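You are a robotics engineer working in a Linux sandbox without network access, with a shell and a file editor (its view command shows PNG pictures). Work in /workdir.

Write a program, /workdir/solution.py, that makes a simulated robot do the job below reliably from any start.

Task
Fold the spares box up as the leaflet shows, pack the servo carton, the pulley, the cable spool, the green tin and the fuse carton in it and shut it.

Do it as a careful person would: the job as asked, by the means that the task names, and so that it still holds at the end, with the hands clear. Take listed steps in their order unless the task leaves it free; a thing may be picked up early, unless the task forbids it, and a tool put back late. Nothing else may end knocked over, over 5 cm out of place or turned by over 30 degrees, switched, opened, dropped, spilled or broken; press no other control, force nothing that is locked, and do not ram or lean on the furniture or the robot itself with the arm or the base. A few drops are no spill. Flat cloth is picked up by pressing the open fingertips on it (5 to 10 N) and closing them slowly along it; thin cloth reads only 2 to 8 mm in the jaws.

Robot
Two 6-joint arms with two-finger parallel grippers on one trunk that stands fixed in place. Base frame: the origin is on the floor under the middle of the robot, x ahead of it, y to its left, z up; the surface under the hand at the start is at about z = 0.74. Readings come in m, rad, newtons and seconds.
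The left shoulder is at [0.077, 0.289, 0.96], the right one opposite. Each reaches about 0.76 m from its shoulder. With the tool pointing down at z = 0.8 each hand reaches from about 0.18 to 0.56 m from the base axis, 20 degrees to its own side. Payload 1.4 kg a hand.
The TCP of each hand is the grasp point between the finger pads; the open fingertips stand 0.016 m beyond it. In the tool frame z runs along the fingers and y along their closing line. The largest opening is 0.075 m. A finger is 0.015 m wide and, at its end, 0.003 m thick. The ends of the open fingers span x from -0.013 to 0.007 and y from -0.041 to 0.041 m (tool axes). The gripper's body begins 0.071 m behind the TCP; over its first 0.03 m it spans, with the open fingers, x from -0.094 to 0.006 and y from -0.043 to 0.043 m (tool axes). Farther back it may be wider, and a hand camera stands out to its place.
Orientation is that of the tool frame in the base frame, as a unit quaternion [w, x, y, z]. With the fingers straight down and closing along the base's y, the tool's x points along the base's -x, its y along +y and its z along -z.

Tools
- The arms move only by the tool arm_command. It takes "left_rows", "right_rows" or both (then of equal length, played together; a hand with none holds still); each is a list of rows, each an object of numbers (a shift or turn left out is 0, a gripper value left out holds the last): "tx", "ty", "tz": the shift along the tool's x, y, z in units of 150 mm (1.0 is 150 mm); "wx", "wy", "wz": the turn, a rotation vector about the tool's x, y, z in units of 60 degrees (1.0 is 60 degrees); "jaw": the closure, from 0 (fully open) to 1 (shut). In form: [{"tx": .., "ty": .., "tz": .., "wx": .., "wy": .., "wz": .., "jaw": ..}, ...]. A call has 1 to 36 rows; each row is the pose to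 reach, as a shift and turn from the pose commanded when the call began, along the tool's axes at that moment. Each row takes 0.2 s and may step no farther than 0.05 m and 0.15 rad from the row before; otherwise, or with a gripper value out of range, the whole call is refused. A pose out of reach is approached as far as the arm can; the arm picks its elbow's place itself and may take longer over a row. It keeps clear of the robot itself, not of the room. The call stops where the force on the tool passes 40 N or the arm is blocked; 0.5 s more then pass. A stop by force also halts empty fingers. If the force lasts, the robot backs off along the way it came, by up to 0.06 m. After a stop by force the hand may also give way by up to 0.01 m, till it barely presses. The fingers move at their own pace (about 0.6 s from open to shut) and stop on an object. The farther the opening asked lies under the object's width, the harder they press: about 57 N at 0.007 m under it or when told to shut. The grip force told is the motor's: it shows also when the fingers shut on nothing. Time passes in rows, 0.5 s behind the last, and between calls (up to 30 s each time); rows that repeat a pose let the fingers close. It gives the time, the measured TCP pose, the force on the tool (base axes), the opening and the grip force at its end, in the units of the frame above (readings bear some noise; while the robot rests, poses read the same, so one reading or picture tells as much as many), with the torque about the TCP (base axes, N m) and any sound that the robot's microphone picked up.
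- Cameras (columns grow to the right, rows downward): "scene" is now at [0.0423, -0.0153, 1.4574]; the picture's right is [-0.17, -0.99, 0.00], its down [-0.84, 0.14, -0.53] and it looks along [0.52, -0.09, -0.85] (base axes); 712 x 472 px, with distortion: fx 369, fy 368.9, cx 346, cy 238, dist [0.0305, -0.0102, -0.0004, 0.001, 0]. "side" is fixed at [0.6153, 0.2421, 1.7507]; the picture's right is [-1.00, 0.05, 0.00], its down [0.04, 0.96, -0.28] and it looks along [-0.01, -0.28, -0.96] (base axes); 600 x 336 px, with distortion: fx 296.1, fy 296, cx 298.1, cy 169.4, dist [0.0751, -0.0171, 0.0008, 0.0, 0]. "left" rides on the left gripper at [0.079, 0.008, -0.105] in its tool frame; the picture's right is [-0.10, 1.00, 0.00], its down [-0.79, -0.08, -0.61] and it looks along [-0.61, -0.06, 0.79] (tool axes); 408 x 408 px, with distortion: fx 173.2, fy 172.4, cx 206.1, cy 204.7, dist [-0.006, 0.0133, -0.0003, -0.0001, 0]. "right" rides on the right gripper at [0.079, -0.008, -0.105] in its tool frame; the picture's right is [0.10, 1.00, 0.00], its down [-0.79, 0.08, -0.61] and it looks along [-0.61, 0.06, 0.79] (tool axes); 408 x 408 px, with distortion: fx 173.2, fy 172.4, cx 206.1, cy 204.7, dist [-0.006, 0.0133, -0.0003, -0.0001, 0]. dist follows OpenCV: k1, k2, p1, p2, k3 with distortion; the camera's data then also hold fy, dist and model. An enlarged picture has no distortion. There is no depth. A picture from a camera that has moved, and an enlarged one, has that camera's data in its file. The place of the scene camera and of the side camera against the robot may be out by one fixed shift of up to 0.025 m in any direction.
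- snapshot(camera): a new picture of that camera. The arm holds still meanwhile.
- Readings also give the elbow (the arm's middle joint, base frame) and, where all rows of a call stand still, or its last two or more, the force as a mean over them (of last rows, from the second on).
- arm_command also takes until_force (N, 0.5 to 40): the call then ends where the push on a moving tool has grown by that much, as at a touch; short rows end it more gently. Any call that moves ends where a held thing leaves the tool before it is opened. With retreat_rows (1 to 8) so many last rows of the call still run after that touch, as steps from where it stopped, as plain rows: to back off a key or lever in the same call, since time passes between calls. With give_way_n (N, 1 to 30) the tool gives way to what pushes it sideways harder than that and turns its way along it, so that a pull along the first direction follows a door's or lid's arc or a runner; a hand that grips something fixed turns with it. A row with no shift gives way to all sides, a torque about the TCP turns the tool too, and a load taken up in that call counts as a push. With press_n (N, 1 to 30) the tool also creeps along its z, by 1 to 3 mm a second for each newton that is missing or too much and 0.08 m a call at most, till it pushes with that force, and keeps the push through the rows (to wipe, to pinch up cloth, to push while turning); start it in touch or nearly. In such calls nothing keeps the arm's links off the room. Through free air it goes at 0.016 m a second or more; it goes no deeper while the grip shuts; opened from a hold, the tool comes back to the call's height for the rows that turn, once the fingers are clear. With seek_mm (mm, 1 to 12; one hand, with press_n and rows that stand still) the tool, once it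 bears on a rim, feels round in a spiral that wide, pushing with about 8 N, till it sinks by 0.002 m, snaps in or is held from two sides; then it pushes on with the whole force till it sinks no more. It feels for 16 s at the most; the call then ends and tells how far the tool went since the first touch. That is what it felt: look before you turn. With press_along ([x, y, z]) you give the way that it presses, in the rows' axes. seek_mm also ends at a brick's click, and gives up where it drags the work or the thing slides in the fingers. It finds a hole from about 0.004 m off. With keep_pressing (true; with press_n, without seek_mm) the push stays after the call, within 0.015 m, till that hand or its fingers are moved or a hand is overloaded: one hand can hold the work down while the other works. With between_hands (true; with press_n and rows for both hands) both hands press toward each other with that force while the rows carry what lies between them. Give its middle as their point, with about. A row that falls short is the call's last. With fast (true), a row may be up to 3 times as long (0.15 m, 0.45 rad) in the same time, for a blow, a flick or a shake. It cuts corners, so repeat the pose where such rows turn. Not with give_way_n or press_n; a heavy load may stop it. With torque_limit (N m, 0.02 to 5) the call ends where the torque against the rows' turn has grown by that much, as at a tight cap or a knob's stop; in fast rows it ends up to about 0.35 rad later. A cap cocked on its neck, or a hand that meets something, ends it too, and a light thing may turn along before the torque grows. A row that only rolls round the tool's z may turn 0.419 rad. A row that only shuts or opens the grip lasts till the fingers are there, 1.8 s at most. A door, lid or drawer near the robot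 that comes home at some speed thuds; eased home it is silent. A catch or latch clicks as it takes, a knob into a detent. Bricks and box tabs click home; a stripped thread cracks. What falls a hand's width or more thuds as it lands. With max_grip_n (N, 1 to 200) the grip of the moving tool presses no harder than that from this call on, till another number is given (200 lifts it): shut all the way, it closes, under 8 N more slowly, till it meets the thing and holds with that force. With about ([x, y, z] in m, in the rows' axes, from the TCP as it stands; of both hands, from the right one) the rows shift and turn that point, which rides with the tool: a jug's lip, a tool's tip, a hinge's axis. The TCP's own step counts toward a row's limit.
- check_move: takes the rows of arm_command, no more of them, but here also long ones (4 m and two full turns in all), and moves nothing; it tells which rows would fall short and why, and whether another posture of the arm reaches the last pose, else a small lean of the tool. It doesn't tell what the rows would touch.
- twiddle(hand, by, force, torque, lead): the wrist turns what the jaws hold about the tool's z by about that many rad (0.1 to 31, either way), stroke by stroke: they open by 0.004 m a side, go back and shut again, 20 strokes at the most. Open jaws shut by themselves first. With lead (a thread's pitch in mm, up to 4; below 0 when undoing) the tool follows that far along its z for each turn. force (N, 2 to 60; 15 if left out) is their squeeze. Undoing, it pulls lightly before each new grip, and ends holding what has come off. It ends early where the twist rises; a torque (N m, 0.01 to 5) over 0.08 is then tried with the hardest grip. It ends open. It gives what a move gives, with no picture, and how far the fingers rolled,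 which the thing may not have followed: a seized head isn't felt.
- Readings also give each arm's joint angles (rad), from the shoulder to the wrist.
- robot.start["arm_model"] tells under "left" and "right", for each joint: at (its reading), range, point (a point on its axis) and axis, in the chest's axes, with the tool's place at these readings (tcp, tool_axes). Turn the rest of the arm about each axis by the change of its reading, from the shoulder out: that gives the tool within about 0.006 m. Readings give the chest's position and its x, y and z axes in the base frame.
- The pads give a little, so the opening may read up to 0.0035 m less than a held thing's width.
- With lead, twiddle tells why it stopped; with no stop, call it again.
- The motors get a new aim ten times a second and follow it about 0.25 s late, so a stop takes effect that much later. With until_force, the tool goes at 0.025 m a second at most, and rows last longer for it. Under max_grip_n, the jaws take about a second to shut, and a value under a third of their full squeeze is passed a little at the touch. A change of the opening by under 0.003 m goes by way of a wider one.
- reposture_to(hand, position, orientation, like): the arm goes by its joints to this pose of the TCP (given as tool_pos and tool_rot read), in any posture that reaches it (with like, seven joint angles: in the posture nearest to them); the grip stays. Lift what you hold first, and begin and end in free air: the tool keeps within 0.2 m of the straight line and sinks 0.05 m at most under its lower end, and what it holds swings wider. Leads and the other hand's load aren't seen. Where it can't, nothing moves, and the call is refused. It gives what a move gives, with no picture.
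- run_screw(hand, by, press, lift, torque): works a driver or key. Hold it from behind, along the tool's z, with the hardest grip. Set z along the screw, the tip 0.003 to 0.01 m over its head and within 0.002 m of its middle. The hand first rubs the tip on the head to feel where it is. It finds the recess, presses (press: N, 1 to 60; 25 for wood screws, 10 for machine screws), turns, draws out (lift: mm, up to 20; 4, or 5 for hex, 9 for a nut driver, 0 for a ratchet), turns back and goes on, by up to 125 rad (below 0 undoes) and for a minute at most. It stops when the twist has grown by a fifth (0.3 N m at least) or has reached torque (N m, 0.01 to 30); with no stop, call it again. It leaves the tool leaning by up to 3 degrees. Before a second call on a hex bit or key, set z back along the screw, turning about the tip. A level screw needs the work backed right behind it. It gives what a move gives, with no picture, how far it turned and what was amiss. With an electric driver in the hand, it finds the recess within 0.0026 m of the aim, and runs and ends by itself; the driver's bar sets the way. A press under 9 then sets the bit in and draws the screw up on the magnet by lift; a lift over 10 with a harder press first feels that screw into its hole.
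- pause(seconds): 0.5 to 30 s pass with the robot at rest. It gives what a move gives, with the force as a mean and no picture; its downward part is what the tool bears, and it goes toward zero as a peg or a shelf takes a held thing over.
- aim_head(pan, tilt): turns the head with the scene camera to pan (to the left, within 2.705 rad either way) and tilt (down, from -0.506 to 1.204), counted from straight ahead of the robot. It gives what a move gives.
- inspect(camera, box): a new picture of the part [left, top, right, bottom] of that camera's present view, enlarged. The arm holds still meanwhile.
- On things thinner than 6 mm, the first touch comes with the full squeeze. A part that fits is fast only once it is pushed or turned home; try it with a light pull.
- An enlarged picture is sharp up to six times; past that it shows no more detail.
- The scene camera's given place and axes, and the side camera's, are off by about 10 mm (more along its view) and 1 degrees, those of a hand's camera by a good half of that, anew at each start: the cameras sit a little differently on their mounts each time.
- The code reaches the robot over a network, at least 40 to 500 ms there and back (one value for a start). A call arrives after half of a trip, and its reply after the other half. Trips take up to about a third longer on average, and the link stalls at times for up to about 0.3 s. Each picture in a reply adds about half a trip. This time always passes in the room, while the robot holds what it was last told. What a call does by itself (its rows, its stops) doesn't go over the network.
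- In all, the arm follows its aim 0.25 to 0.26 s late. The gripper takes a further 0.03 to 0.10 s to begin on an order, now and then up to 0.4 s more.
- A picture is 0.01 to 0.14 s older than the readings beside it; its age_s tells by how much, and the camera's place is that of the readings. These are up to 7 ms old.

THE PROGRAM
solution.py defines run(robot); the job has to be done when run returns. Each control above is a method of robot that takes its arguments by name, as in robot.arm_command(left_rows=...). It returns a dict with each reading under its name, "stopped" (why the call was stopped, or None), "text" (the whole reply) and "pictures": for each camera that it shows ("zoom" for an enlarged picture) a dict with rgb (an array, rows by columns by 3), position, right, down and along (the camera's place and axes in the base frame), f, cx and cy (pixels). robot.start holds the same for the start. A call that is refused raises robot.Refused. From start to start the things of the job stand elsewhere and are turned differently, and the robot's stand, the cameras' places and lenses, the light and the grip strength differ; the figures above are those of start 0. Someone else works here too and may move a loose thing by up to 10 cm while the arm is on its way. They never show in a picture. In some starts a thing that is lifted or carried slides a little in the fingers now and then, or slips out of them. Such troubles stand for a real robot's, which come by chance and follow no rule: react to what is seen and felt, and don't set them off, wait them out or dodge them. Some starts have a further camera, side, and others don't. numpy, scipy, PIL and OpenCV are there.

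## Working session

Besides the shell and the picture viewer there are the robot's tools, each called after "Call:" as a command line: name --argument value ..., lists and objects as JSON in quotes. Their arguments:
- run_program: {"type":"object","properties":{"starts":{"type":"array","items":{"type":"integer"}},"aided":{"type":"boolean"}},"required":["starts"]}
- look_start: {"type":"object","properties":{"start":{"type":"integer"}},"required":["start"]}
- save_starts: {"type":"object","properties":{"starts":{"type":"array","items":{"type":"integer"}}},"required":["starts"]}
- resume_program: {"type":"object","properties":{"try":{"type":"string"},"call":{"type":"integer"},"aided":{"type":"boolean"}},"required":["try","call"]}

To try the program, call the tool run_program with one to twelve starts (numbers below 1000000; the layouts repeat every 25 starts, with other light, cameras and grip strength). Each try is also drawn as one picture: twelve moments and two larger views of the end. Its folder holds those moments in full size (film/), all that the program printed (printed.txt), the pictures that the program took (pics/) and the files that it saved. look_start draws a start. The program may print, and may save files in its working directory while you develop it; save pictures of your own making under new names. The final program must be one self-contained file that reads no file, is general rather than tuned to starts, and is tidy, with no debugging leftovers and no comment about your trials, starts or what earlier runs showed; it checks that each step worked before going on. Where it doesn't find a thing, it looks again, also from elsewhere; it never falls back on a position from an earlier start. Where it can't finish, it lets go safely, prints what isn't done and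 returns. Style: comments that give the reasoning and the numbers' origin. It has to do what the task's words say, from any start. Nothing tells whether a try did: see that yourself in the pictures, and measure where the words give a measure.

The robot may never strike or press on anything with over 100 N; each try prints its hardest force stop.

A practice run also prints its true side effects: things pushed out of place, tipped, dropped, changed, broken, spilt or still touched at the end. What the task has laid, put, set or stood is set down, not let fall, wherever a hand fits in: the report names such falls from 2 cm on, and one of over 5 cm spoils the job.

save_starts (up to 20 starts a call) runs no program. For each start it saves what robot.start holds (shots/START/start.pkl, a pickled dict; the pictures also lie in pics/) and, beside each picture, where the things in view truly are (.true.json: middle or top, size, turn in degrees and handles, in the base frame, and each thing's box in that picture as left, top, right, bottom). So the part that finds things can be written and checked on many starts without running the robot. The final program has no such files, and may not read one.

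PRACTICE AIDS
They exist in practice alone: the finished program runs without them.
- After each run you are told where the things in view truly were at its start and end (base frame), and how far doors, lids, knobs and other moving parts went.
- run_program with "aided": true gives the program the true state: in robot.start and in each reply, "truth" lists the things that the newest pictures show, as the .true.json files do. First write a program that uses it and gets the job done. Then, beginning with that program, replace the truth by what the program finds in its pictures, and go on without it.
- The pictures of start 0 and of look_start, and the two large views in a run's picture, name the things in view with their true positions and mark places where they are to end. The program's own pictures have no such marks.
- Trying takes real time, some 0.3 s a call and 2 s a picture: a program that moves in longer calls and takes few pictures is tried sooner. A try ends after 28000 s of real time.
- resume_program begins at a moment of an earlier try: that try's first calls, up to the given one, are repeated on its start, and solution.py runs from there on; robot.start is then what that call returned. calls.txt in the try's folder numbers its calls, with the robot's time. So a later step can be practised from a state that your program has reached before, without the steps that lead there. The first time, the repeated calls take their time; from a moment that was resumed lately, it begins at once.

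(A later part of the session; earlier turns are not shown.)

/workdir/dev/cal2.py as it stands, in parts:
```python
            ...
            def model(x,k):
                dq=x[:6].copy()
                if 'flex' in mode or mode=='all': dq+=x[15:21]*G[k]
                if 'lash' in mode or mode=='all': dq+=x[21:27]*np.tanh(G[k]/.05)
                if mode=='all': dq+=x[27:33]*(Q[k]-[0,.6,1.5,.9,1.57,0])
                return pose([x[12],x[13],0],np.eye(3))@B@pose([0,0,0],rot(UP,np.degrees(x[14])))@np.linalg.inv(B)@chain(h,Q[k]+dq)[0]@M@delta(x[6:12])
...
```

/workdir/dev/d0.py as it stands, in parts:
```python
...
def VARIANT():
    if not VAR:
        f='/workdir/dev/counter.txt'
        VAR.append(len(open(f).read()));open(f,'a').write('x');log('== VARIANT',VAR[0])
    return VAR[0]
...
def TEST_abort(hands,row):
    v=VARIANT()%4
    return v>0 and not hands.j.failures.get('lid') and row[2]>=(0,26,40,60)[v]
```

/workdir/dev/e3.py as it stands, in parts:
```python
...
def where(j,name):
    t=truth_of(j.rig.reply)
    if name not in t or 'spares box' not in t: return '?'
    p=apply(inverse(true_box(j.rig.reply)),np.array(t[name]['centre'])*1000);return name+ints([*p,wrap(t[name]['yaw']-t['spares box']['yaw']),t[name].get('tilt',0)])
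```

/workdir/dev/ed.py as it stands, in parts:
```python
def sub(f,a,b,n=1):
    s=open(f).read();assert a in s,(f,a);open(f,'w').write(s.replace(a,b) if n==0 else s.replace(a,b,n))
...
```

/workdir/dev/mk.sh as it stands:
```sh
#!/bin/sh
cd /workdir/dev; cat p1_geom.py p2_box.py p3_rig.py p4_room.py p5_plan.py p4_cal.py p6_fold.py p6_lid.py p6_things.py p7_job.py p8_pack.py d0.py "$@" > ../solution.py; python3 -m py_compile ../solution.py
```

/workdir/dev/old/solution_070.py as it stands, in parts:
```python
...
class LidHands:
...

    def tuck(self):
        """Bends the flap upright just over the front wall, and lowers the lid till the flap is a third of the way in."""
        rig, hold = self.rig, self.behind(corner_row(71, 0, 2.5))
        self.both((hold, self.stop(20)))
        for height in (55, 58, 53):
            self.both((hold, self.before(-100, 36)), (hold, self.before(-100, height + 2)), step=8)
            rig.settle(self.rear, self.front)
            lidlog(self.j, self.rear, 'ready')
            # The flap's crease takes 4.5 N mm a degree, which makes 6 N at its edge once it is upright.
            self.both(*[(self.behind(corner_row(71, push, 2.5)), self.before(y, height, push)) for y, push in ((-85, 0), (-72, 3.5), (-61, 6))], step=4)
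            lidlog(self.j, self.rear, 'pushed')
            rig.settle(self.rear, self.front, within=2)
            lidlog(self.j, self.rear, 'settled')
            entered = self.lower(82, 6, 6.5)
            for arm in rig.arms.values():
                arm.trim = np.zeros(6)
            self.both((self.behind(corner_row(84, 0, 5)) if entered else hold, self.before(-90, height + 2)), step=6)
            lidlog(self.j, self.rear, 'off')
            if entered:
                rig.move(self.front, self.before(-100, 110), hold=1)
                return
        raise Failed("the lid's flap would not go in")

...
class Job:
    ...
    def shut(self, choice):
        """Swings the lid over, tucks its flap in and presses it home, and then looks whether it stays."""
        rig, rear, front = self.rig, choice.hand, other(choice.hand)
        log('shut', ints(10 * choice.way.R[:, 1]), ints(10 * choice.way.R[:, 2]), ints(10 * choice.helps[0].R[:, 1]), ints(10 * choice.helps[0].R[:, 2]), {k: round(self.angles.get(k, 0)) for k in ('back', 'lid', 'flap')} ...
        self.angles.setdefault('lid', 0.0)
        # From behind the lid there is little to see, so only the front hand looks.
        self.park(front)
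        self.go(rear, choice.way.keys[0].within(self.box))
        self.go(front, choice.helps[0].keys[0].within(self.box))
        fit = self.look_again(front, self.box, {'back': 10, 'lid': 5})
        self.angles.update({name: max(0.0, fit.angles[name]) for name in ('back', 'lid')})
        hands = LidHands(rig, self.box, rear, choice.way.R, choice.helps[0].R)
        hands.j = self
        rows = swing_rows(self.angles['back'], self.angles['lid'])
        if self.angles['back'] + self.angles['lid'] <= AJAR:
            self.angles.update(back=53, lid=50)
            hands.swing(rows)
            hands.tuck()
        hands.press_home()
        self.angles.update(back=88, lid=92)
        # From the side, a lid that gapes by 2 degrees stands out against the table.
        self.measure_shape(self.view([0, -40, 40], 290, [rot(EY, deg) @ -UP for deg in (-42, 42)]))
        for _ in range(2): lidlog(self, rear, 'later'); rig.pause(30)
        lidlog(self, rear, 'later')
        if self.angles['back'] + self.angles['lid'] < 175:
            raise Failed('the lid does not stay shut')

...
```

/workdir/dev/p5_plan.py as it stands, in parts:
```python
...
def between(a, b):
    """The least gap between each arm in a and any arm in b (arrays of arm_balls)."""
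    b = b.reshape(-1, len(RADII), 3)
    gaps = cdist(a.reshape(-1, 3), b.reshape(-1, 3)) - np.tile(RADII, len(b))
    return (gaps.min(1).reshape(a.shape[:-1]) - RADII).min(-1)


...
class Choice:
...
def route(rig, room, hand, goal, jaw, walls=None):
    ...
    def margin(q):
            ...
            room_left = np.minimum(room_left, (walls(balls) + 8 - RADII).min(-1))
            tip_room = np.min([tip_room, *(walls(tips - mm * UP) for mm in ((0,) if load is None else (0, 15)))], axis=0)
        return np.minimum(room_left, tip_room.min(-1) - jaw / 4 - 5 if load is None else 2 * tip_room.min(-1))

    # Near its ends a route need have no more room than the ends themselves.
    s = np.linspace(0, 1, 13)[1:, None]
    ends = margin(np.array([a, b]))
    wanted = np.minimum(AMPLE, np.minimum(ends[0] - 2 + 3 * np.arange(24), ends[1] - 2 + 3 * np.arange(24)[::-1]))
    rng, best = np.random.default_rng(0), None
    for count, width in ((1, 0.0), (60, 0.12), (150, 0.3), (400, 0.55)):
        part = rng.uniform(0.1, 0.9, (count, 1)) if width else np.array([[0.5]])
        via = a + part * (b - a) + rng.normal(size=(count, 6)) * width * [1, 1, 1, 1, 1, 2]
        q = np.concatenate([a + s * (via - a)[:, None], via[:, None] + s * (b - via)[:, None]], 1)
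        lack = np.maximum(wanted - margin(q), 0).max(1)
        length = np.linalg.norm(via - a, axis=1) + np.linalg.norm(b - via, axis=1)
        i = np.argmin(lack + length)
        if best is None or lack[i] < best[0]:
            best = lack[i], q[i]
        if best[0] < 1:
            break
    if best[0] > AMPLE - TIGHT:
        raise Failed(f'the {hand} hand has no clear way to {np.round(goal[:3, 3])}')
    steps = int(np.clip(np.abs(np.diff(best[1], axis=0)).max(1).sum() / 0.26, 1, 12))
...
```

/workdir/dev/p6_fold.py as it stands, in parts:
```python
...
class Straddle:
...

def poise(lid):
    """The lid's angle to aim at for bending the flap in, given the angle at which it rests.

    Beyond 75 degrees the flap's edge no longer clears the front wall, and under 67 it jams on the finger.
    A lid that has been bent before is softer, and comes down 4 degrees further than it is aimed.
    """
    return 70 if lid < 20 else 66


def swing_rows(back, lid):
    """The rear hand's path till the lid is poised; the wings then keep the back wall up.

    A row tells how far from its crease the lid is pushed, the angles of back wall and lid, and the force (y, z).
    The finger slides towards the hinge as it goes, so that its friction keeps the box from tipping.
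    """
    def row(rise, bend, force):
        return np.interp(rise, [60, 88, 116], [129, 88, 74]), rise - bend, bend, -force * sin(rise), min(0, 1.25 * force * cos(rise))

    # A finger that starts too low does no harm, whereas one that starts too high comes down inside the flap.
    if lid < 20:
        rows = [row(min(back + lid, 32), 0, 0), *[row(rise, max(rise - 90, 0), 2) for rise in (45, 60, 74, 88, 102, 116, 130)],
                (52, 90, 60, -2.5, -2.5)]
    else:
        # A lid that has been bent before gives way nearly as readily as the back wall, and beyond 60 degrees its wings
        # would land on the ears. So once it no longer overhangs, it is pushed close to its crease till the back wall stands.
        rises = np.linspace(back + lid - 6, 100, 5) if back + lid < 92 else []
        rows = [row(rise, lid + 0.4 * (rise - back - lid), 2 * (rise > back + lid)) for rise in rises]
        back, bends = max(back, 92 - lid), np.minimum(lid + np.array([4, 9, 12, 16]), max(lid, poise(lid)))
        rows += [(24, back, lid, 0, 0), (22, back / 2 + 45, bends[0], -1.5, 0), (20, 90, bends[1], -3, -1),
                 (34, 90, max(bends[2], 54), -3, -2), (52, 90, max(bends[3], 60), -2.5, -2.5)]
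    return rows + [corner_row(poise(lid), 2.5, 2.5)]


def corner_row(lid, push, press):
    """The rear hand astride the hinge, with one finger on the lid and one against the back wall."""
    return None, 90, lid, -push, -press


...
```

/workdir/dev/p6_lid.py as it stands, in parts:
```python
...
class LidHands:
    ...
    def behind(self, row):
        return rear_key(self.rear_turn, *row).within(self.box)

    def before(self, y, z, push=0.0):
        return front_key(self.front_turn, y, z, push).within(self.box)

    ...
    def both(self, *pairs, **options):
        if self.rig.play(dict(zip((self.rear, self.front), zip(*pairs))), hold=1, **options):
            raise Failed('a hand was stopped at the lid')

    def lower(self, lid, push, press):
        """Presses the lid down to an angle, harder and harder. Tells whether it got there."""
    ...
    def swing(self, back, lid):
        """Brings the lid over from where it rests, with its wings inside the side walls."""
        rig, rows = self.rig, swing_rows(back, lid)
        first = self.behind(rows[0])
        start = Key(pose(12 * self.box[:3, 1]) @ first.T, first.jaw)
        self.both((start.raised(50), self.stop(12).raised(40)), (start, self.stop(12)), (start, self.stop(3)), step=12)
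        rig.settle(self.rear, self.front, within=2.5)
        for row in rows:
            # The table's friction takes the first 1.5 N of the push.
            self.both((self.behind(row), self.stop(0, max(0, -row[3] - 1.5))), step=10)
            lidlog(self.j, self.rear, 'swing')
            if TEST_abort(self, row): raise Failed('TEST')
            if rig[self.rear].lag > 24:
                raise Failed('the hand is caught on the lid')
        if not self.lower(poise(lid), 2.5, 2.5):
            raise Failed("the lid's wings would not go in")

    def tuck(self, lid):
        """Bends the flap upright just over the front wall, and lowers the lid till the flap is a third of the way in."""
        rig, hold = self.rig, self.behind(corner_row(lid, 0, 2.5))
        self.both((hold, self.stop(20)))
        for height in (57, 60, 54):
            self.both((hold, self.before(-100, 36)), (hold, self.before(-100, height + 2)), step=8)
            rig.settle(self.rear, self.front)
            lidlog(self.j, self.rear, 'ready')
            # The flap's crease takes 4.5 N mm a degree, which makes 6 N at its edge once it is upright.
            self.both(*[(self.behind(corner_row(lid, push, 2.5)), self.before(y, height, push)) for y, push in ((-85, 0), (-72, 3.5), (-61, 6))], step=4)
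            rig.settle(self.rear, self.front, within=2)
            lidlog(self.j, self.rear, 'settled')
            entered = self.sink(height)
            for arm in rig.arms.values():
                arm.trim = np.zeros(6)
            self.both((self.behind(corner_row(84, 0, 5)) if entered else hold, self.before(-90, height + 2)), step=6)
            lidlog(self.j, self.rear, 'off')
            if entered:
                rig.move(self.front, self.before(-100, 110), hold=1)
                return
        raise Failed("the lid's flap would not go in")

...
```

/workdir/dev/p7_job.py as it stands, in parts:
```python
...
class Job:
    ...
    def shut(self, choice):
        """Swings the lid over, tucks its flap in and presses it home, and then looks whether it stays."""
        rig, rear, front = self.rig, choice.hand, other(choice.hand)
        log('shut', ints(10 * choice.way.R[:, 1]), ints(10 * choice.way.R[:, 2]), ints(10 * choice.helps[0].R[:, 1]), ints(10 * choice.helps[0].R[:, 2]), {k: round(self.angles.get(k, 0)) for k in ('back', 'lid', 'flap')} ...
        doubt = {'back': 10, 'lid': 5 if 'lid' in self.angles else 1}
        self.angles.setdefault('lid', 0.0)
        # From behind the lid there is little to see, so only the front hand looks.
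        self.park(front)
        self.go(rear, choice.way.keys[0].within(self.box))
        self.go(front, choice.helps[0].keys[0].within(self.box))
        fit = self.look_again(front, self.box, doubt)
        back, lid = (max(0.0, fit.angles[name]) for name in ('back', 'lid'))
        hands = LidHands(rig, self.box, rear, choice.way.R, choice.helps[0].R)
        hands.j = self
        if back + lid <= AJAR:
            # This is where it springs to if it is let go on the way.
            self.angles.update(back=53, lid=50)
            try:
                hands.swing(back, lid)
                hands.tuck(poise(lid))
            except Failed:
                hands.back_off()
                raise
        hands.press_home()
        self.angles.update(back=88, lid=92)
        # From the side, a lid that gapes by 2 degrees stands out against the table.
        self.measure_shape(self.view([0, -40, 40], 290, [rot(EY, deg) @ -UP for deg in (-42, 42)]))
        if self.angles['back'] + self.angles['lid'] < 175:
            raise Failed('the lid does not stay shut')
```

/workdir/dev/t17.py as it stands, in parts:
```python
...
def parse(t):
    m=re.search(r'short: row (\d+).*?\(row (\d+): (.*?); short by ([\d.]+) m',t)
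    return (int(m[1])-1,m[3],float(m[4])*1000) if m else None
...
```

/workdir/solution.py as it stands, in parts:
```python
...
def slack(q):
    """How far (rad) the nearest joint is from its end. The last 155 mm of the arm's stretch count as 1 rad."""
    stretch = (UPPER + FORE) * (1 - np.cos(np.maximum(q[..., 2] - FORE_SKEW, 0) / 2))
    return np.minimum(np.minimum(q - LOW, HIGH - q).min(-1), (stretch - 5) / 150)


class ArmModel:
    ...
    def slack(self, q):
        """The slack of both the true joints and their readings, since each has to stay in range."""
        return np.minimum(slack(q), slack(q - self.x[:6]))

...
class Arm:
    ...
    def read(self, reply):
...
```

```bash
cd /workdir/dev; cat > /tmp/e.py <<'E'
from ed import *
between('p6_fold.py','def poise(lid):','def swing_rows','''# The lid's angle while the flap is bent in. Beyond 75 degrees the flap's edge no longer clears the front wall,
# and under 67 it jams on the finger.
POISE = 70


''')
sub('p6_fold.py','max(lid, poise(lid)))','max(lid, POISE))')
sub('p6_fold.py','''        rows += [(24, back, lid, 0, 0), (22, back / 2 + 45, bends[0], -1.5, 0), (20, 90, bends[1], -3, -1),
                 (34, 90, max(bends[2], 54), -3, -2), (52, 90, max(bends[3], 60), -2.5, -2.5)]
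    return rows + [corner_row(poise(lid), 2.5, 2.5)]''','''        rows += [(24, back, lid, 0, 0), (22, back / 2 + 45, bends[0], -1.5, 0), (20, 90, bends[1], -3, -1)]
        # From there the finger has to slide up the lid, against 4.5 N of friction.
        rows += [(34, 90, max(bends[2], 54), -6.5, 0.5), (52, 90, max(bends[3], 60), -6.5, 0), corner_row(POISE, 7, 1)]
    return rows + [corner_row(POISE, 2.5, 2.5)]''')
sub('p6_lid.py','self.lower(poise(lid), 2.5, 2.5)','self.lower(POISE, 2.5, 2.5)')
sub('p6_lid.py','def tuck(self, lid):','def tuck(self):')
sub('p6_lid.py','self.behind(corner_row(lid, 0, 2.5))','self.behind(corner_row(POISE, 0, 2.5))')
sub('p6_lid.py','''        self.both(*[(self.behind(corner_row(lid, push, 2.5)), self.before(y, height, push)) for y, push in ((-85, 0), (-72, 3.5), (-61, 6))], step=4)''',
'''        pushes = ((-85, 0), (-72, 3.5), (-61, 6))
            self.both(*[(self.behind(corner_row(POISE, push, 2.5)), self.before(y, height, push)) for y, push in pushes], step=4)''')
sub('p7_job.py','hands.tuck(poise(lid))','hands.tuck()')
sub('p5_plan.py','''    rng, best = np.random.default_rng(0), None
    for count, width in ((1, 0.0), (60''','''    rng, best, limit = np.random.default_rng(0), None, min(0, arm.model.slack(a), arm.model.slack(b)) - 0.002
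    for count, width in ((1, 0.0), (60''')
sub('p5_plan.py','lack = np.maximum(wanted - margin(q), 0).max(1)\n','lack = np.where(arm.model.slack(q) < limit, np.inf, np.maximum(wanted - margin(q), 0)).max(1)\n')
sub('d0.py','v=VARIANT()%4\n    return v>0 and not hands.j.failures.get(\'lid\') and row[2]>=(0,26,40,60)[v]','v=VARIANT()%3\n    return not hands.j.failures.get(\'lid\') and row[2]>=(70,40,60)[v]')
E
PYTHONPATH=. python3 /tmp/e.py; sed -n 220,256p p6_fold.py; cat mk.sh; ./mk.sh e3.py e2.py; python3 -c "import ast;ast.parse(open('/workdir/solution.py').read())"
```

```text
# The lid's crease springs back with about 1.2 N at its front edge, and only the flap's friction on the inner wall
# holds it down. So the flap is left springy, and has to be bent in as the lid comes down. That takes both hands.
# The rear hand is open: its front finger swings the lid over, and then its other finger backs the back wall.
# The front hand is shut: it first keeps the box from sliding, and then pushes the flap in with its side.

# The lid's angle while the flap is bent in. Beyond 75 degrees the flap's edge no longer clears the front wall,
# and under 67 it jams on the finger.
POISE = 70


def swing_rows(back, lid):
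    """The rear hand's path till the lid is poised; the wings then keep the back wall up.

    A row tells how far from its crease the lid is pushed, the angles of back wall and lid, and the force (y, z).
    The finger slides towards the hinge as it goes, so that its friction keeps the box from tipping.
    """
    def row(rise, bend, force):
        return np.interp(rise, [60, 88, 116], [129, 88, 74]), rise - bend, bend, -force * sin(rise), min(0, 1.25 * force * cos(rise))

    # A finger that starts too low does no harm, whereas one that starts too high comes down inside the flap.
    if lid < 20:
        rows = [row(min(back + lid, 32), 0, 0), *[row(rise, max(rise - 90, 0), 2) for rise in (45, 60, 74, 88, 102, 116, 130)],
                (52, 90, 60, -2.5, -2.5)]
    else:
        # A lid that has been bent before gives way nearly as readily as the back wall, and beyond 60 degrees its wings
        # would land on the ears. So once it no longer overhangs, it is pushed close to its crease till the back wall stands.
        rises = np.linspace(back + lid - 6, 100, 5) if back + lid < 92 else []
        rows = [row(rise, lid + 0.4 * (rise - back - lid), 2 * (rise > back + lid)) for rise in rises]
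        back, bends = max(back, 92 - lid), np.minimum(lid + np.array([4, 9, 12, 16]), max(lid, POISE))
        rows += [(24, back, lid, 0, 0), (22, back / 2 + 45, bends[0], -1.5, 0), (20, 90, bends[1], -3, -1)]
        # From there the finger has to slide up the lid, against 4.5 N of friction.
        rows += [(34, 90, max(bends[2], 54), -6.5, 0.5), (52, 90, max(bends[3], 60), -6.5, 0), corner_row(POISE, 7, 1)]
    return rows + [corner_row(POISE, 2.5, 2.5)]


def corner_row(lid, push, press):
    """The rear hand astride the hinge, with one finger on the lid and one against the back wall."""
#!/bin/sh
cd /workdir/dev; cat p1_geom.py p2_box.py p3_rig.py p4_room.py p5_plan.py p4_cal.py p6_fold.py p6_lid.py p6_things.py p7_job.py p8_pack.py d0.py "$@" > ../solution.py; python3 -m py_compile ../solution.py
```

Call:
run_program --starts '[247,241,238,242,232,243]' --aided true

```text
start 247: the program ran to its end; ended at 1408 s after 633 calls; force stops 0; side effects: none; picture: runs/080_start247/film.png
truly, at the start (base frame, m): spares box middle [0.397, -0.171, 0.741], turned -51.0 degrees; servo carton middle [0.365, 0.161, 0.757], turned 109.0 degrees; spares box inside top [0.398, -0.17, 0.743], turned -51.0 degrees; pulley middle [0.337, 0.258, 0.756], turned 109.0 degrees; cable spool middle [0.46, 0.192, 0.756], turned 109.0 degrees; green tin middle [0.451, 0.296, 0.756], turned 109.0 degrees; fuse carton middle [0.545, 0.231, 0.755], turned 109.0 degrees; spares box left side middle [0.313, -0.066, 0.741], turned to 0.0 degrees (shut 90.0, open 0.0); spares box left front ear middle [0.233, -0.13, 0.741], turned to -0.0 degrees (shut 90.0, open 0.0); spares tray middle [0.439, 0.237, 0.746], turned 109.0 degrees; spares box left back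 ear middle [0.39, -0.005, 0.741], turned to 0.0 degrees (shut 90.0, open 0.0); spares box front wall middle [0.319, -0.233, 0.741], turned to -0.0 degrees (shut 90.0, open 0.0); spares box wall top middle [0.299, -0.249, 0.741], turned to -0.0 degrees (shut 90.0, open 0.0); spares box inner wall middle [0.279, -0.265, 0.741], turned to 0.0 degrees (shut 90.0, open 0.0); spares box back wall middle [0.474, -0.109, 0.741], turned to -0.0 degrees (shut 90.0, open 0.0); spares box left lid wing middle [0.472, 0.049, 0.741], turned to 0.0 degrees (shut 90.0, open 0.0)
truly, at the end (base frame, m): spares box middle [0.339, -0.022, 0.741], turned -177.0 degrees; servo carton middle [0.305, -0.056, 0.756], turned -162.0 degrees; spares box inside top [0.339, -0.023, 0.743], turned -177.0 degrees; pulley middle [0.376, -0.053, 0.755], turned -174.0 degrees; cable spool middle [0.272, 0.008, 0.755], turned -174.0 degrees; green tin middle [0.34, 0.009, 0.755], turned 67.0 degrees; fuse carton middle [0.4, 0.009, 0.754], turned 48.0 degrees; spares tray middle [0.439, 0.237, 0.746], turned 109.0 degrees; spares box wall top middle [0.335, 0.052, 0.787], turned to 84.2 degrees (shut 90.0, open 0.0); spares box right front ear middle [0.252, 0.047, 0.764], turned to 89.6 degrees (shut 90.0, open 0.0); spares box front wall middle [0.335, 0.055, 0.764], turned to 89.4 degrees (shut 90.0, open 0.0); spares box inner wall middle [0.335, 0.048, 0.765], turned to 94.8 degrees (shut 90.0, open 0.0); spares box lid flap middle [0.335, 0.044, 0.762], turned to 84.4 degrees (shut 90.0, open 0.0); spares box left front ear middle [0.417, 0.056, 0.763], turned to 89.6 degrees (shut 90.0, open 0.0); spares box lid middle [0.339, -0.029, 0.783], turned to 95.2 degrees (shut 90.0, open 0.0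); spares box right side middle [0.228, -0.028, 0.764], turned to 89.7 degrees (shut 90.0, open 0.0)
truly, parts that move: spares box left side turns from 90 (shut) to 0 (open) degrees: 0 at the start, 0 to 134.9 on the way, 91.1 at the end; spares box left front ear turns from 90 (shut) to 0 (open) degrees: -0 at the start, -1.3 to 142.6 on the way, 89.6 at the end; spares box left back ear turns from 90 (shut) to 0 (open) degrees: 0 at the start, -1.3 to 157.3 on the way, 89.4 at the end; spares box front wall turns from 90 (shut) to 0 (open) degrees: -0 at the start, -0.1 to 93.4 on the way, 89.4 at the end; spares box wall top turns from 90 (shut) to 0 (open) degrees: -0 at the start, -0 to 96.9 on the way, 84.2 at the end; spares box inner wall turns from 90 (shut) to 0 (open) degrees: 0 at the start, -0.7 to 108.5 on the way, 94.8 at the end; spares box back wall turns from 90 (shut) to 0 (open) degrees: -0 at the start, -0.2 to 90.7 on the way, 87.4 at the end; spares box left lid wing turns from 90 (shut) to 0 (open) degrees: 0 at the start, 0 to 163.7 on the way, 96.9 at the end
Trying again, since the left back ear jammed.
Trying again, since TEST.

start 241: the program ran to its end; ended at 1835 s after 821 calls; force stops 1, the hardest at 40 N; side effects: none; picture: runs/080_start241/film.png
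truly, at the start (base frame, m): spares box middle [0.343, 0.111, 0.741], turned -84.0 degrees; servo carton middle [0.406, 0.399, 0.757], turned 139.0 degrees; spares box inside top [0.345, 0.112, 0.743], turned -84.0 degrees; pulley middle [0.334, 0.469, 0.756], turned 139.0 degrees; cable spool middle [0.473, 0.474, 0.756], turned 139.0 degrees; green tin middle [0.412, 0.559, 0.756], turned 139.0 degrees; fuse carton middle [0.526, 0.551, 0.755], turned 139.0 degrees; spares box right front ear middle [0.257, -0.033, 0.741], turned to -0.0 degrees (shut 90.0, open 0.0); spares box right side middle [0.358, -0.022, 0.741], turned to 0.0 degrees (shut 90.0, open 0.0); spares box front wall middle [0.244, 0.1, 0.741], turned to -0.0 degrees (shut 90.0, open 0.0); spares box wall top middle [0.219, 0.098, 0.741], turned to -0.0 degrees (shut 90.0, open 0.0); spares box inner wall middle [0.193, 0.095, 0.741], turned to -0.0 degrees (shut 90.0, open 0.0); spares box left side middle [0.328, 0.245, 0.741], turned to 0.0 degrees (shut 90.0, open 0.0); spares box right back ear middle [0.456, -0.011, 0.741], turned to 0.0 degrees (shut 90.0, open 0.0); spares tray middle [0.432, 0.503, 0.746], turned 139.0 degrees; spares box left front ear middle [0.227, 0.233, 0.741], turned to -0.0 degrees (shut 90.0, open 0.0)
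truly, at the end (base frame, m): spares box middle [0.474, 0.225, 0.741], turned -177.0 degrees; servo carton middle [0.44, 0.206, 0.756], turned -176.0 degrees; spares box inside top [0.474, 0.223, 0.743], turned -177.0 degrees; pulley middle [0.513, 0.208, 0.755], turned -47.0 degrees; cable spool middle [0.41, 0.262, 0.755], turned 177.0 degrees; green tin middle [0.473, 0.266, 0.755], turned 97.0 degrees; fuse carton middle [0.535, 0.261, 0.754], turned -134.0 degrees; spares box right lid wing middle [0.373, 0.111, 0.851], turned to 93.2 degrees (shut 90.0, open 0.0); spares box right side middle [0.362, 0.219, 0.764], turned to 89.0 degrees (shut 90.0, open 0.0); spares box right front ear middle [0.387, 0.294, 0.765], turned to 89.6 degrees (shut 90.0, open 0.0); spares box right back ear middle [0.391, 0.147, 0.764], turned to 89.8 degrees (shut 90.0, open 0.0); spares box wall top middle [0.47, 0.298, 0.787], turned to 84.1 degrees (shut 90.0, open 0.0); spares box lid flap middle [0.48, 0.094, 0.928], turned to 52.4 degrees (shut 90.0, open 0.0); spares box inner wall middle [0.47, 0.294, 0.765], turned to 94.9 degrees (shut 90.0, open 0.0); spares box front wall middle [0.47, 0.302, 0.764], turned to 89.4 degrees (shut 90.0, open 0.0); spares box lid middle [0.48, 0.1, 0.844], turned to 27.5 degrees (shut 90.0, open 0.0)
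truly, parts that move: spares box right front ear turns from 90 (shut) to 0 (open) degrees: -0 at the start, -2.5 to 137.7 on the way, 89.6 at the end; spares box right side turns from 90 (shut) to 0 (open) degrees: 0 at the start, 0 to 135.6 on the way, 89 at the end; spares box front wall turns from 90 (shut) to 0 (open) degrees: -0 at the start, -0.3 to 92.3 on the way, 89.4 at the end; spares box wall top turns from 90 (shut) to 0 (open) degrees: -0 at the start, -0 to 98.1 on the way, 84.1 at the end; spares box inner wall turns from 90 (shut) to 0 (open) degrees: -0 at the start, -0.9 to 109.8 on the way, 94.9 at the end; spares box left side turns from 90 (shut) to 0 (open) degrees: 0 at the start, 0 to 135.3 on the way, 89 at the end; spares box right back ear turns from 90 (shut) to 0 (open) degrees: 0 at the start, -2.5 to 156.8 on the way, 89.8 at the end; spares box left front ear turns from 90 (shut) to 0 (open) degrees: -0 at the start, -2 to 140.8 on the way, 89.6 at the end
Trying again, since TEST.
Trying again, since the hand is caught on the lid.
Trying again, since the hand is caught on the lid.
Trying again, since the hand is caught on the lid.
Trying again, since the hand is caught on the lid.
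Trying again, since the hand is caught on the lid.
Trying again, since the hand is caught on the lid.

start 238: the program ran to its end; ended at 1785 s after 680 calls; force stops 1, the hardest at 40 N; side effects: none; picture: runs/080_start238/film.png
truly, at the start (base frame, m): spares box middle [0.272, -0.216, 0.741], turned -134.0 degrees; servo carton middle [0.666, 0.081, 0.757], turned -114.0 degrees; spares box inside top [0.273, -0.217, 0.743], turned -134.0 degrees; pulley middle [0.62, -0.009, 0.756], turned -114.0 degrees; cable spool middle [0.575, 0.123, 0.756], turned -114.0 degrees; green tin middle [0.511, 0.04, 0.756], turned -114.0 degrees; fuse carton middle [0.486, 0.152, 0.755], turned -114.0 degrees; spares box left side middle [0.365, -0.119, 0.741], turned to 0.0 degrees (shut 90.0, open 0.0); spares box left front ear middle [0.292, -0.049, 0.741], turned to -0.0 degrees (shut 90.0, open 0.0); spares box front wall middle [0.201, -0.147, 0.741], turned to -0.0 degrees (shut 90.0, open 0.0); spares box wall top middle [0.182, -0.129, 0.741], turned to -0.0 degrees (shut 90.0, open 0.0); spares box inner wall middle [0.164, -0.112, 0.741], turned to 0.0 degrees (shut 90.0, open 0.0); spares box left back ear middle [0.436, -0.188, 0.741], turned to 0.0 degrees (shut 90.0, open 0.0); spares box back wall middle [0.344, -0.285, 0.741], turned to -0.0 degrees (shut 90.0, open 0.0); spares box right side middle [0.179, -0.313, 0.741], turned to 0.0 degrees (shut 90.0, open 0.0); spares box left lid wing middle [0.499, -0.263, 0.741], turned to 0.0 degrees (shut 90.0, open 0.0)
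truly, at the end (base frame, m): spares box middle [0.349, -0.169, 0.741], turned -178.0 degrees; servo carton middle [0.31, -0.212, 0.756], turned -177.0 degrees; spares box inside top [0.349, -0.17, 0.743], turned -178.0 degrees; pulley middle [0.392, -0.2, 0.755], turned -127.0 degrees; cable spool middle [0.285, -0.144, 0.755], turned -31.0 degrees; green tin middle [0.35, -0.138, 0.755], turned 23.0 degrees; fuse carton middle [0.412, -0.138, 0.754], turned -117.0 degrees; spares box right back ear middle [0.266, -0.245, 0.764], turned to 89.4 degrees (shut 90.0, open 0.0); spares box back wall middle [0.352, -0.246, 0.764], turned to 87.4 degrees (shut 90.0, open 0.0); yellow duster middle [0.04, -0.677, 0.756]; wash dish middle [0.044, -0.679, 0.753], turned -135.0 degrees; spares box right lid wing middle [0.245, -0.177, 0.766], turned to 98.0 degrees (shut 90.0, open 0.0); spares box right side middle [0.238, -0.172, 0.764], turned to 89.7 degrees (shut 90.0, open 0.0); spares box lid middle [0.349, -0.176, 0.783], turned to 95.2 degrees (shut 90.0, open 0.0); spares box left back ear middle [0.438, -0.239, 0.764], turned to 89.4 degrees (shut 90.0, open 0.0); red cloth middle [0.201, -0.836, 0.754]
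truly, parts that move: spares box left side turns from 90 (shut) to 0 (open) degrees: 0 at the start, 0 to 137.9 on the way, 89.7 at the end; spares box left front ear turns from 90 (shut) to 0 (open) degrees: -0 at the start, -7.2 to 144.4 on the way, 89.6 at the end; spares box front wall turns from 90 (shut) to 0 (open) degrees: -0 at the start, -0.2 to 93.6 on the way, 89.3 at the end; spares box wall top turns from 90 (shut) to 0 (open) degrees: -0 at the start, -0 to 97.5 on the way, 90.7 at the end; spares box inner wall turns from 90 (shut) to 0 (open) degrees: 0 at the start, -0.9 to 109.9 on the way, 88.4 at the end; spares box left back ear turns from 90 (shut) to 0 (open) degrees: 0 at the start, -7.1 to 156.3 on the way, 89.4 at the end; spares box back wall turns from 90 (shut) to 0 (open) degrees: -0 at the start, -0.6 to 90.7 on the way, 87.4 at the end; spares box right side turns from 90 (shut) to 0 (open) degrees: 0 at the start, 0 to 136.4 on the way, 89.7 at the end
Trying again, since TEST.

start 242: the program ran to its end; ended at 1718 s after 899 calls; force stops 0; side effects: none; picture: runs/080_start242/film.png
truly, at the start (base frame, m): spares box middle [0.297, 0.107, 0.741], turned -83.0 degrees; servo carton middle [0.537, 0.485, 0.757], turned -99.0 degrees; spares box inside top [0.299, 0.107, 0.743], turned -83.0 degrees; pulley middle [0.516, 0.387, 0.756], turned -99.0 degrees; cable spool middle [0.438, 0.502, 0.756], turned -99.0 degrees; green tin middle [0.398, 0.406, 0.756], turned -99.0 degrees; fuse carton middle [0.345, 0.507, 0.755], turned -99.0 degrees; spares box right side middle [0.314, -0.026, 0.741], turned to 0.0 degrees (shut 90.0, open 0.0); spares box right front ear middle [0.213, -0.039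, 0.741], turned to -0.0 degrees (shut 90.0, open 0.0); spares box front wall middle [0.198, 0.094, 0.741], turned to -0.0 degrees (shut 90.0, open 0.0); spares box wall top middle [0.173, 0.091, 0.741], turned to -0.0 degrees (shut 90.0, open 0.0); spares box right back ear middle [0.412, -0.013, 0.741], turned to 0.0 degrees (shut 90.0, open 0.0); spares box inner wall middle [0.148, 0.087, 0.741], turned to -0.0 degrees (shut 90.0, open 0.0); spares box back wall middle [0.395, 0.12, 0.741], turned to -0.0 degrees (shut 90.0, open 0.0); spares box right lid wing middle [0.507, 0.009, 0.741], turned to 0.0 degrees (shut 90.0, open 0.0); spares box left side middle [0.28, 0.24, 0.741], turned to 0.0 degrees (shut 90.0, open 0.0)
truly, at the end (base frame, m): spares box middle [0.44, 0.012, 0.741], turned 172.0 degrees; servo carton middle [0.402, -0.008, 0.756], turned -172.0 degrees; spares box inside top [0.44, 0.011, 0.743], turned 172.0 degrees; pulley middle [0.473, -0.023, 0.755], turned 66.0 degrees; cable spool middle [0.379, 0.059, 0.755], turned -76.0 degrees; green tin middle [0.445, 0.046, 0.755], turned 43.0 degrees; fuse carton middle [0.508, 0.034, 0.754], turned 52.0 degrees; spares box right front ear middle [0.367, 0.096, 0.764], turned to 89.6 degrees (shut 90.0, open 0.0); spares box wall top middle [0.45, 0.085, 0.787], turned to 84.9 degrees (shut 90.0, open 0.0); spares tray middle [0.436, 0.452, 0.746], turned -99.0 degrees; spares box right side middle [0.329, 0.027, 0.764], turned to 89.6 degrees (shut 90.0, open 0.0); spares box right lid wing middle [0.333, 0.022, 0.767], turned to 89.8 degrees (shut 90.0, open 0.0); yellow duster middle [0.507, -0.401, 0.756]; spares box front wall middle [0.45, 0.088, 0.764], turned to 89.4 degrees (shut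 90.0, open 0.0); spares box inner wall middle [0.449, 0.081, 0.765], turned to 94.1 degrees (shut 90.0, open 0.0); teal t-shirt middle [0.389, -0.724, 0.77]
truly, parts that move: spares box right side turns from 90 (shut) to 0 (open) degrees: 0 at the start, 0 to 134.2 on the way, 89.6 at the end; spares box right front ear turns from 90 (shut) to 0 (open) degrees: -0 at the start, -0.2 to 140.4 on the way, 89.6 at the end; spares box front wall turns from 90 (shut) to 0 (open) degrees: -0 at the start, -0.2 to 94.5 on the way, 89.4 at the end; spares box wall top turns from 90 (shut) to 0 (open) degrees: -0 at the start, -0 to 98.2 on the way, 84.9 at the end; spares box right back ear turns from 90 (shut) to 0 (open) degrees: 0 at the start, -0.2 to 165.2 on the way, 89.4 at the end; spares box inner wall turns from 90 (shut) to 0 (open) degrees: -0 at the start, -0.8 to 107.1 on the way, 94.1 at the end; spares box back wall turns from 90 (shut) to 0 (open) degrees: -0 at the start, -0.4 to 90.6 on the way, 87.4 at the end; spares box right lid wing turns from 90 (shut) to 0 (open) degrees: 0 at the start, 0 to 151.2 on the way, 89.8 at the end
Trying again, since TEST.
Trying again, since the hand is caught on the lid.
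Trying again, since the hand is caught on the lid.
Trying again, since the hand is caught on the lid.
Trying again, since the hand is caught on the lid.
Trying again, since the hand is caught on the lid.
Trying again, since the hand is caught on the lid.

start 232: the program ran to its end; ended at 1665 s after 711 calls; force stops 0; side effects: none; picture: runs/080_start232/film.png
truly, at the start (base frame, m): spares box middle [0.327, -0.118, 0.741], turned -152.0 degrees; servo carton middle [0.69, 0.172, 0.757], turned -39.0 degrees; spares box inside top [0.328, -0.119, 0.743], turned -152.0 degrees; pulley middle [0.764, 0.105, 0.756], turned -39.0 degrees; cable spool middle [0.625, 0.096, 0.756], turned -39.0 degrees; green tin middle [0.688, 0.012, 0.756], turned -39.0 degrees; fuse carton middle [0.574, 0.018, 0.755], turned -39.0 degrees; spares box front wall middle [0.281, -0.03, 0.741], turned to -0.0 degrees (shut 90.0, open 0.0); spares box wall top middle [0.269, -0.007, 0.741], turned to -0.0 degrees (shut 90.0, open 0.0); spares box back wall middle [0.374, -0.206, 0.741], turned to -0.0 degrees (shut 90.0, open 0.0); spares box left side middle [0.446, -0.055, 0.741], turned to 0.0 degrees (shut 90.0, open 0.0); spares box inner wall middle [0.257, 0.015, 0.741], turned to -0.0 degrees (shut 90.0, open 0.0); spares box left front ear middle [0.398, 0.035, 0.741], turned to -0.0 degrees (shut 90.0, open 0.0); spares box right side middle [0.209, -0.18, 0.741], turned to 0.0 degrees (shut 90.0, open 0.0); spares box right front ear middle [0.161, -0.09, 0.741], turned to -0.0 degrees (shut 90.0, open 0.0); spares box left back ear middle [0.492, -0.143, 0.741], turned to 0.0 degrees (shut 90.0, open 0.0)
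truly, at the end (base frame, m): spares box middle [0.357, -0.129, 0.741], turned -176.0 degrees; servo carton middle [0.323, -0.159, 0.756], turned -178.0 degrees; spares box inside top [0.357, -0.13, 0.743], turned -176.0 degrees; pulley middle [0.396, -0.155, 0.755], turned -73.0 degrees; cable spool middle [0.294, -0.104, 0.755], turned 61.0 degrees; green tin middle [0.357, -0.097, 0.755], turned 32.0 degrees; fuse carton middle [0.423, -0.097, 0.754], turned 93.0 degrees; yellow duster middle [0.111, -0.607, 0.756]; wash dish middle [0.114, -0.608, 0.753], turned -135.0 degrees; spares box right back ear middle [0.276, -0.207, 0.764], turned to 89.4 degrees (shut 90.0, open 0.0); spares box back wall middle [0.362, -0.206, 0.764], turned to 87.4 degrees (shut 90.0, open 0.0); red cloth middle [0.271, -0.765, 0.754]; wash dish middle [0.271, -0.765, 0.753], turned -135.0 degrees; spares box right lid wing middle [0.253, -0.14, 0.766], turned to 96.4 degrees (shut 90.0, open 0.0); spares box right side middle [0.246, -0.136, 0.764], turned to 89.7 degrees (shut 90.0, open 0.0); spares box left back ear middle [0.448, -0.197, 0.764], turned to 89.4 degrees (shut 90.0, open 0.0)
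truly, parts that move: spares box front wall turns from 90 (shut) to 0 (open) degrees: -0 at the start, -0.2 to 91.4 on the way, 89.3 at the end; spares box wall top turns from 90 (shut) to 0 (open) degrees: -0 at the start, -0 to 97 on the way, 89.8 at the end; spares box back wall turns from 90 (shut) to 0 (open) degrees: -0 at the start, -0.2 to 90.7 on the way, 87.4 at the end; spares box left side turns from 90 (shut) to 0 (open) degrees: 0 at the start, 0 to 138.4 on the way, 89.7 at the end; spares box inner wall turns from 90 (shut) to 0 (open) degrees: -0 at the start, -0.6 to 109.7 on the way, 89.3 at the end; spares box left front ear turns from 90 (shut) to 0 (open) degrees: -0 at the start, -8.3 to 144.2 on the way, 89.6 at the end; spares box right side turns from 90 (shut) to 0 (open) degrees: 0 at the start, 0 to 137.8 on the way, 89.7 at the end; spares box right front ear turns from 90 (shut) to 0 (open) degrees: -0 at the start, -6.9 to 135.4 on the way, 89.6 at the end
Trying again, since TEST.

start 243: the program ran to its end; ended at 1440 s after 651 calls; force stops 1, the hardest at 40 N; side effects: none; picture: runs/080_start243/film.png
truly, at the start (base frame, m): spares box middle [0.395, -0.195, 0.741], turned -89.0 degrees; servo carton middle [0.52, 0.086, 0.757], turned 168.0 degrees; spares box inside top [0.397, -0.195, 0.743], turned -89.0 degrees; pulley middle [0.423, 0.112, 0.756], turned 168.0 degrees; cable spool middle [0.543, 0.183, 0.756], turned 168.0 degrees; green tin middle [0.448, 0.229, 0.756], turned 168.0 degrees; fuse carton middle [0.553, 0.276, 0.755], turned 168.0 degrees; spares box left front ear middle [0.292, -0.063, 0.741], turned to -0.0 degrees (shut 90.0, open 0.0); spares box wall top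 middle [0.27, -0.197, 0.741], turned to -0.0 degrees (shut 90.0, open 0.0); spares box inner wall middle [0.245, -0.197, 0.741], turned to 0.0 degrees (shut 90.0, open 0.0); spares box front wall middle [0.296, -0.197, 0.741], turned to -0.0 degrees (shut 90.0, open 0.0); spares box left side middle [0.394, -0.061, 0.741], turned to 0.0 degrees (shut 90.0, open 0.0); spares tray middle [0.493, 0.189, 0.746], turned 168.0 degrees; spares box right front ear middle [0.295, -0.331, 0.741], turned to -0.0 degrees (shut 90.0, open 0.0); spares box left back ear middle [0.492, -0.06, 0.741], turned to 0.0 degrees (shut 90.0, open 0.0); spares box back wall middle [0.495, -0.194, 0.741], turned to -0.0 degrees (shut 90.0, open 0.0)
truly, at the end (base frame, m): spares box middle [0.409, -0.088, 0.741], turned -180.0 degrees; servo carton middle [0.373, -0.123, 0.756], turned 76.0 degrees; spares box inside top [0.41, -0.09, 0.743], turned -180.0 degrees; pulley middle [0.449, -0.121, 0.755], turned -109.0 degrees; cable spool middle [0.347, -0.059, 0.755], turned -119.0 degrees; green tin middle [0.409, -0.056, 0.755], turned 91.0 degrees; fuse carton middle [0.473, -0.058, 0.754], turned -150.0 degrees; spares tray middle [0.493, 0.188, 0.746], turned 168.0 degrees; spares box right front ear middle [0.326, -0.015, 0.764], turned to 89.6 degrees (shut 90.0, open 0.0); yellow duster middle [0.507, -0.651, 0.756]; spares box right back ear middle [0.324, -0.162, 0.764], turned to 89.4 degrees (shut 90.0, open 0.0); spares box wall top middle [0.409, -0.014, 0.787], turned to 88.5 degrees (shut 90.0, open 0.0); wash dish middle [0.511, -0.649, 0.753], turned -90.0 degrees; spares box front wall middle [0.409, -0.011, 0.764], turned to 89.3 degrees (shut 90.0, open 0.0); spares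 box inner wall middle [0.409, -0.018, 0.765], turned to 90.6 degrees (shut 90.0, open 0.0); spares box back wall middle [0.41, -0.165, 0.764], turned to 87.4 degrees (shut 90.0, open 0.0)
truly, parts that move: spares box left front ear turns from 90 (shut) to 0 (open) degrees: -0 at the start, -4.5 to 143.1 on the way, 89.6 at the end; spares box wall top turns from 90 (shut) to 0 (open) degrees: -0 at the start, -0 to 98.2 on the way, 88.5 at the end; spares box inner wall turns from 90 (shut) to 0 (open) degrees: 0 at the start, -0.8 to 102.3 on the way, 90.6 at the end; spares box front wall turns from 90 (shut) to 0 (open) degrees: -0 at the start, -0.1 to 91.9 on the way, 89.3 at the end; spares box left side turns from 90 (shut) to 0 (open) degrees: 0 at the start, 0 to 136.6 on the way, 89.6 at the end; spares box right front ear turns from 90 (shut) to 0 (open) degrees: -0 at the start, -0.2 to 140.9 on the way, 89.6 at the end; spares box left back ear turns from 90 (shut) to 0 (open) degrees: 0 at the start, -4.5 to 153.3 on the way, 89.4 at the end; spares box back wall turns from 90 (shut) to 0 (open) degrees: -0 at the start, -0.9 to 90.9 on the way, 87.4 at the end
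Trying again, since TEST.
```

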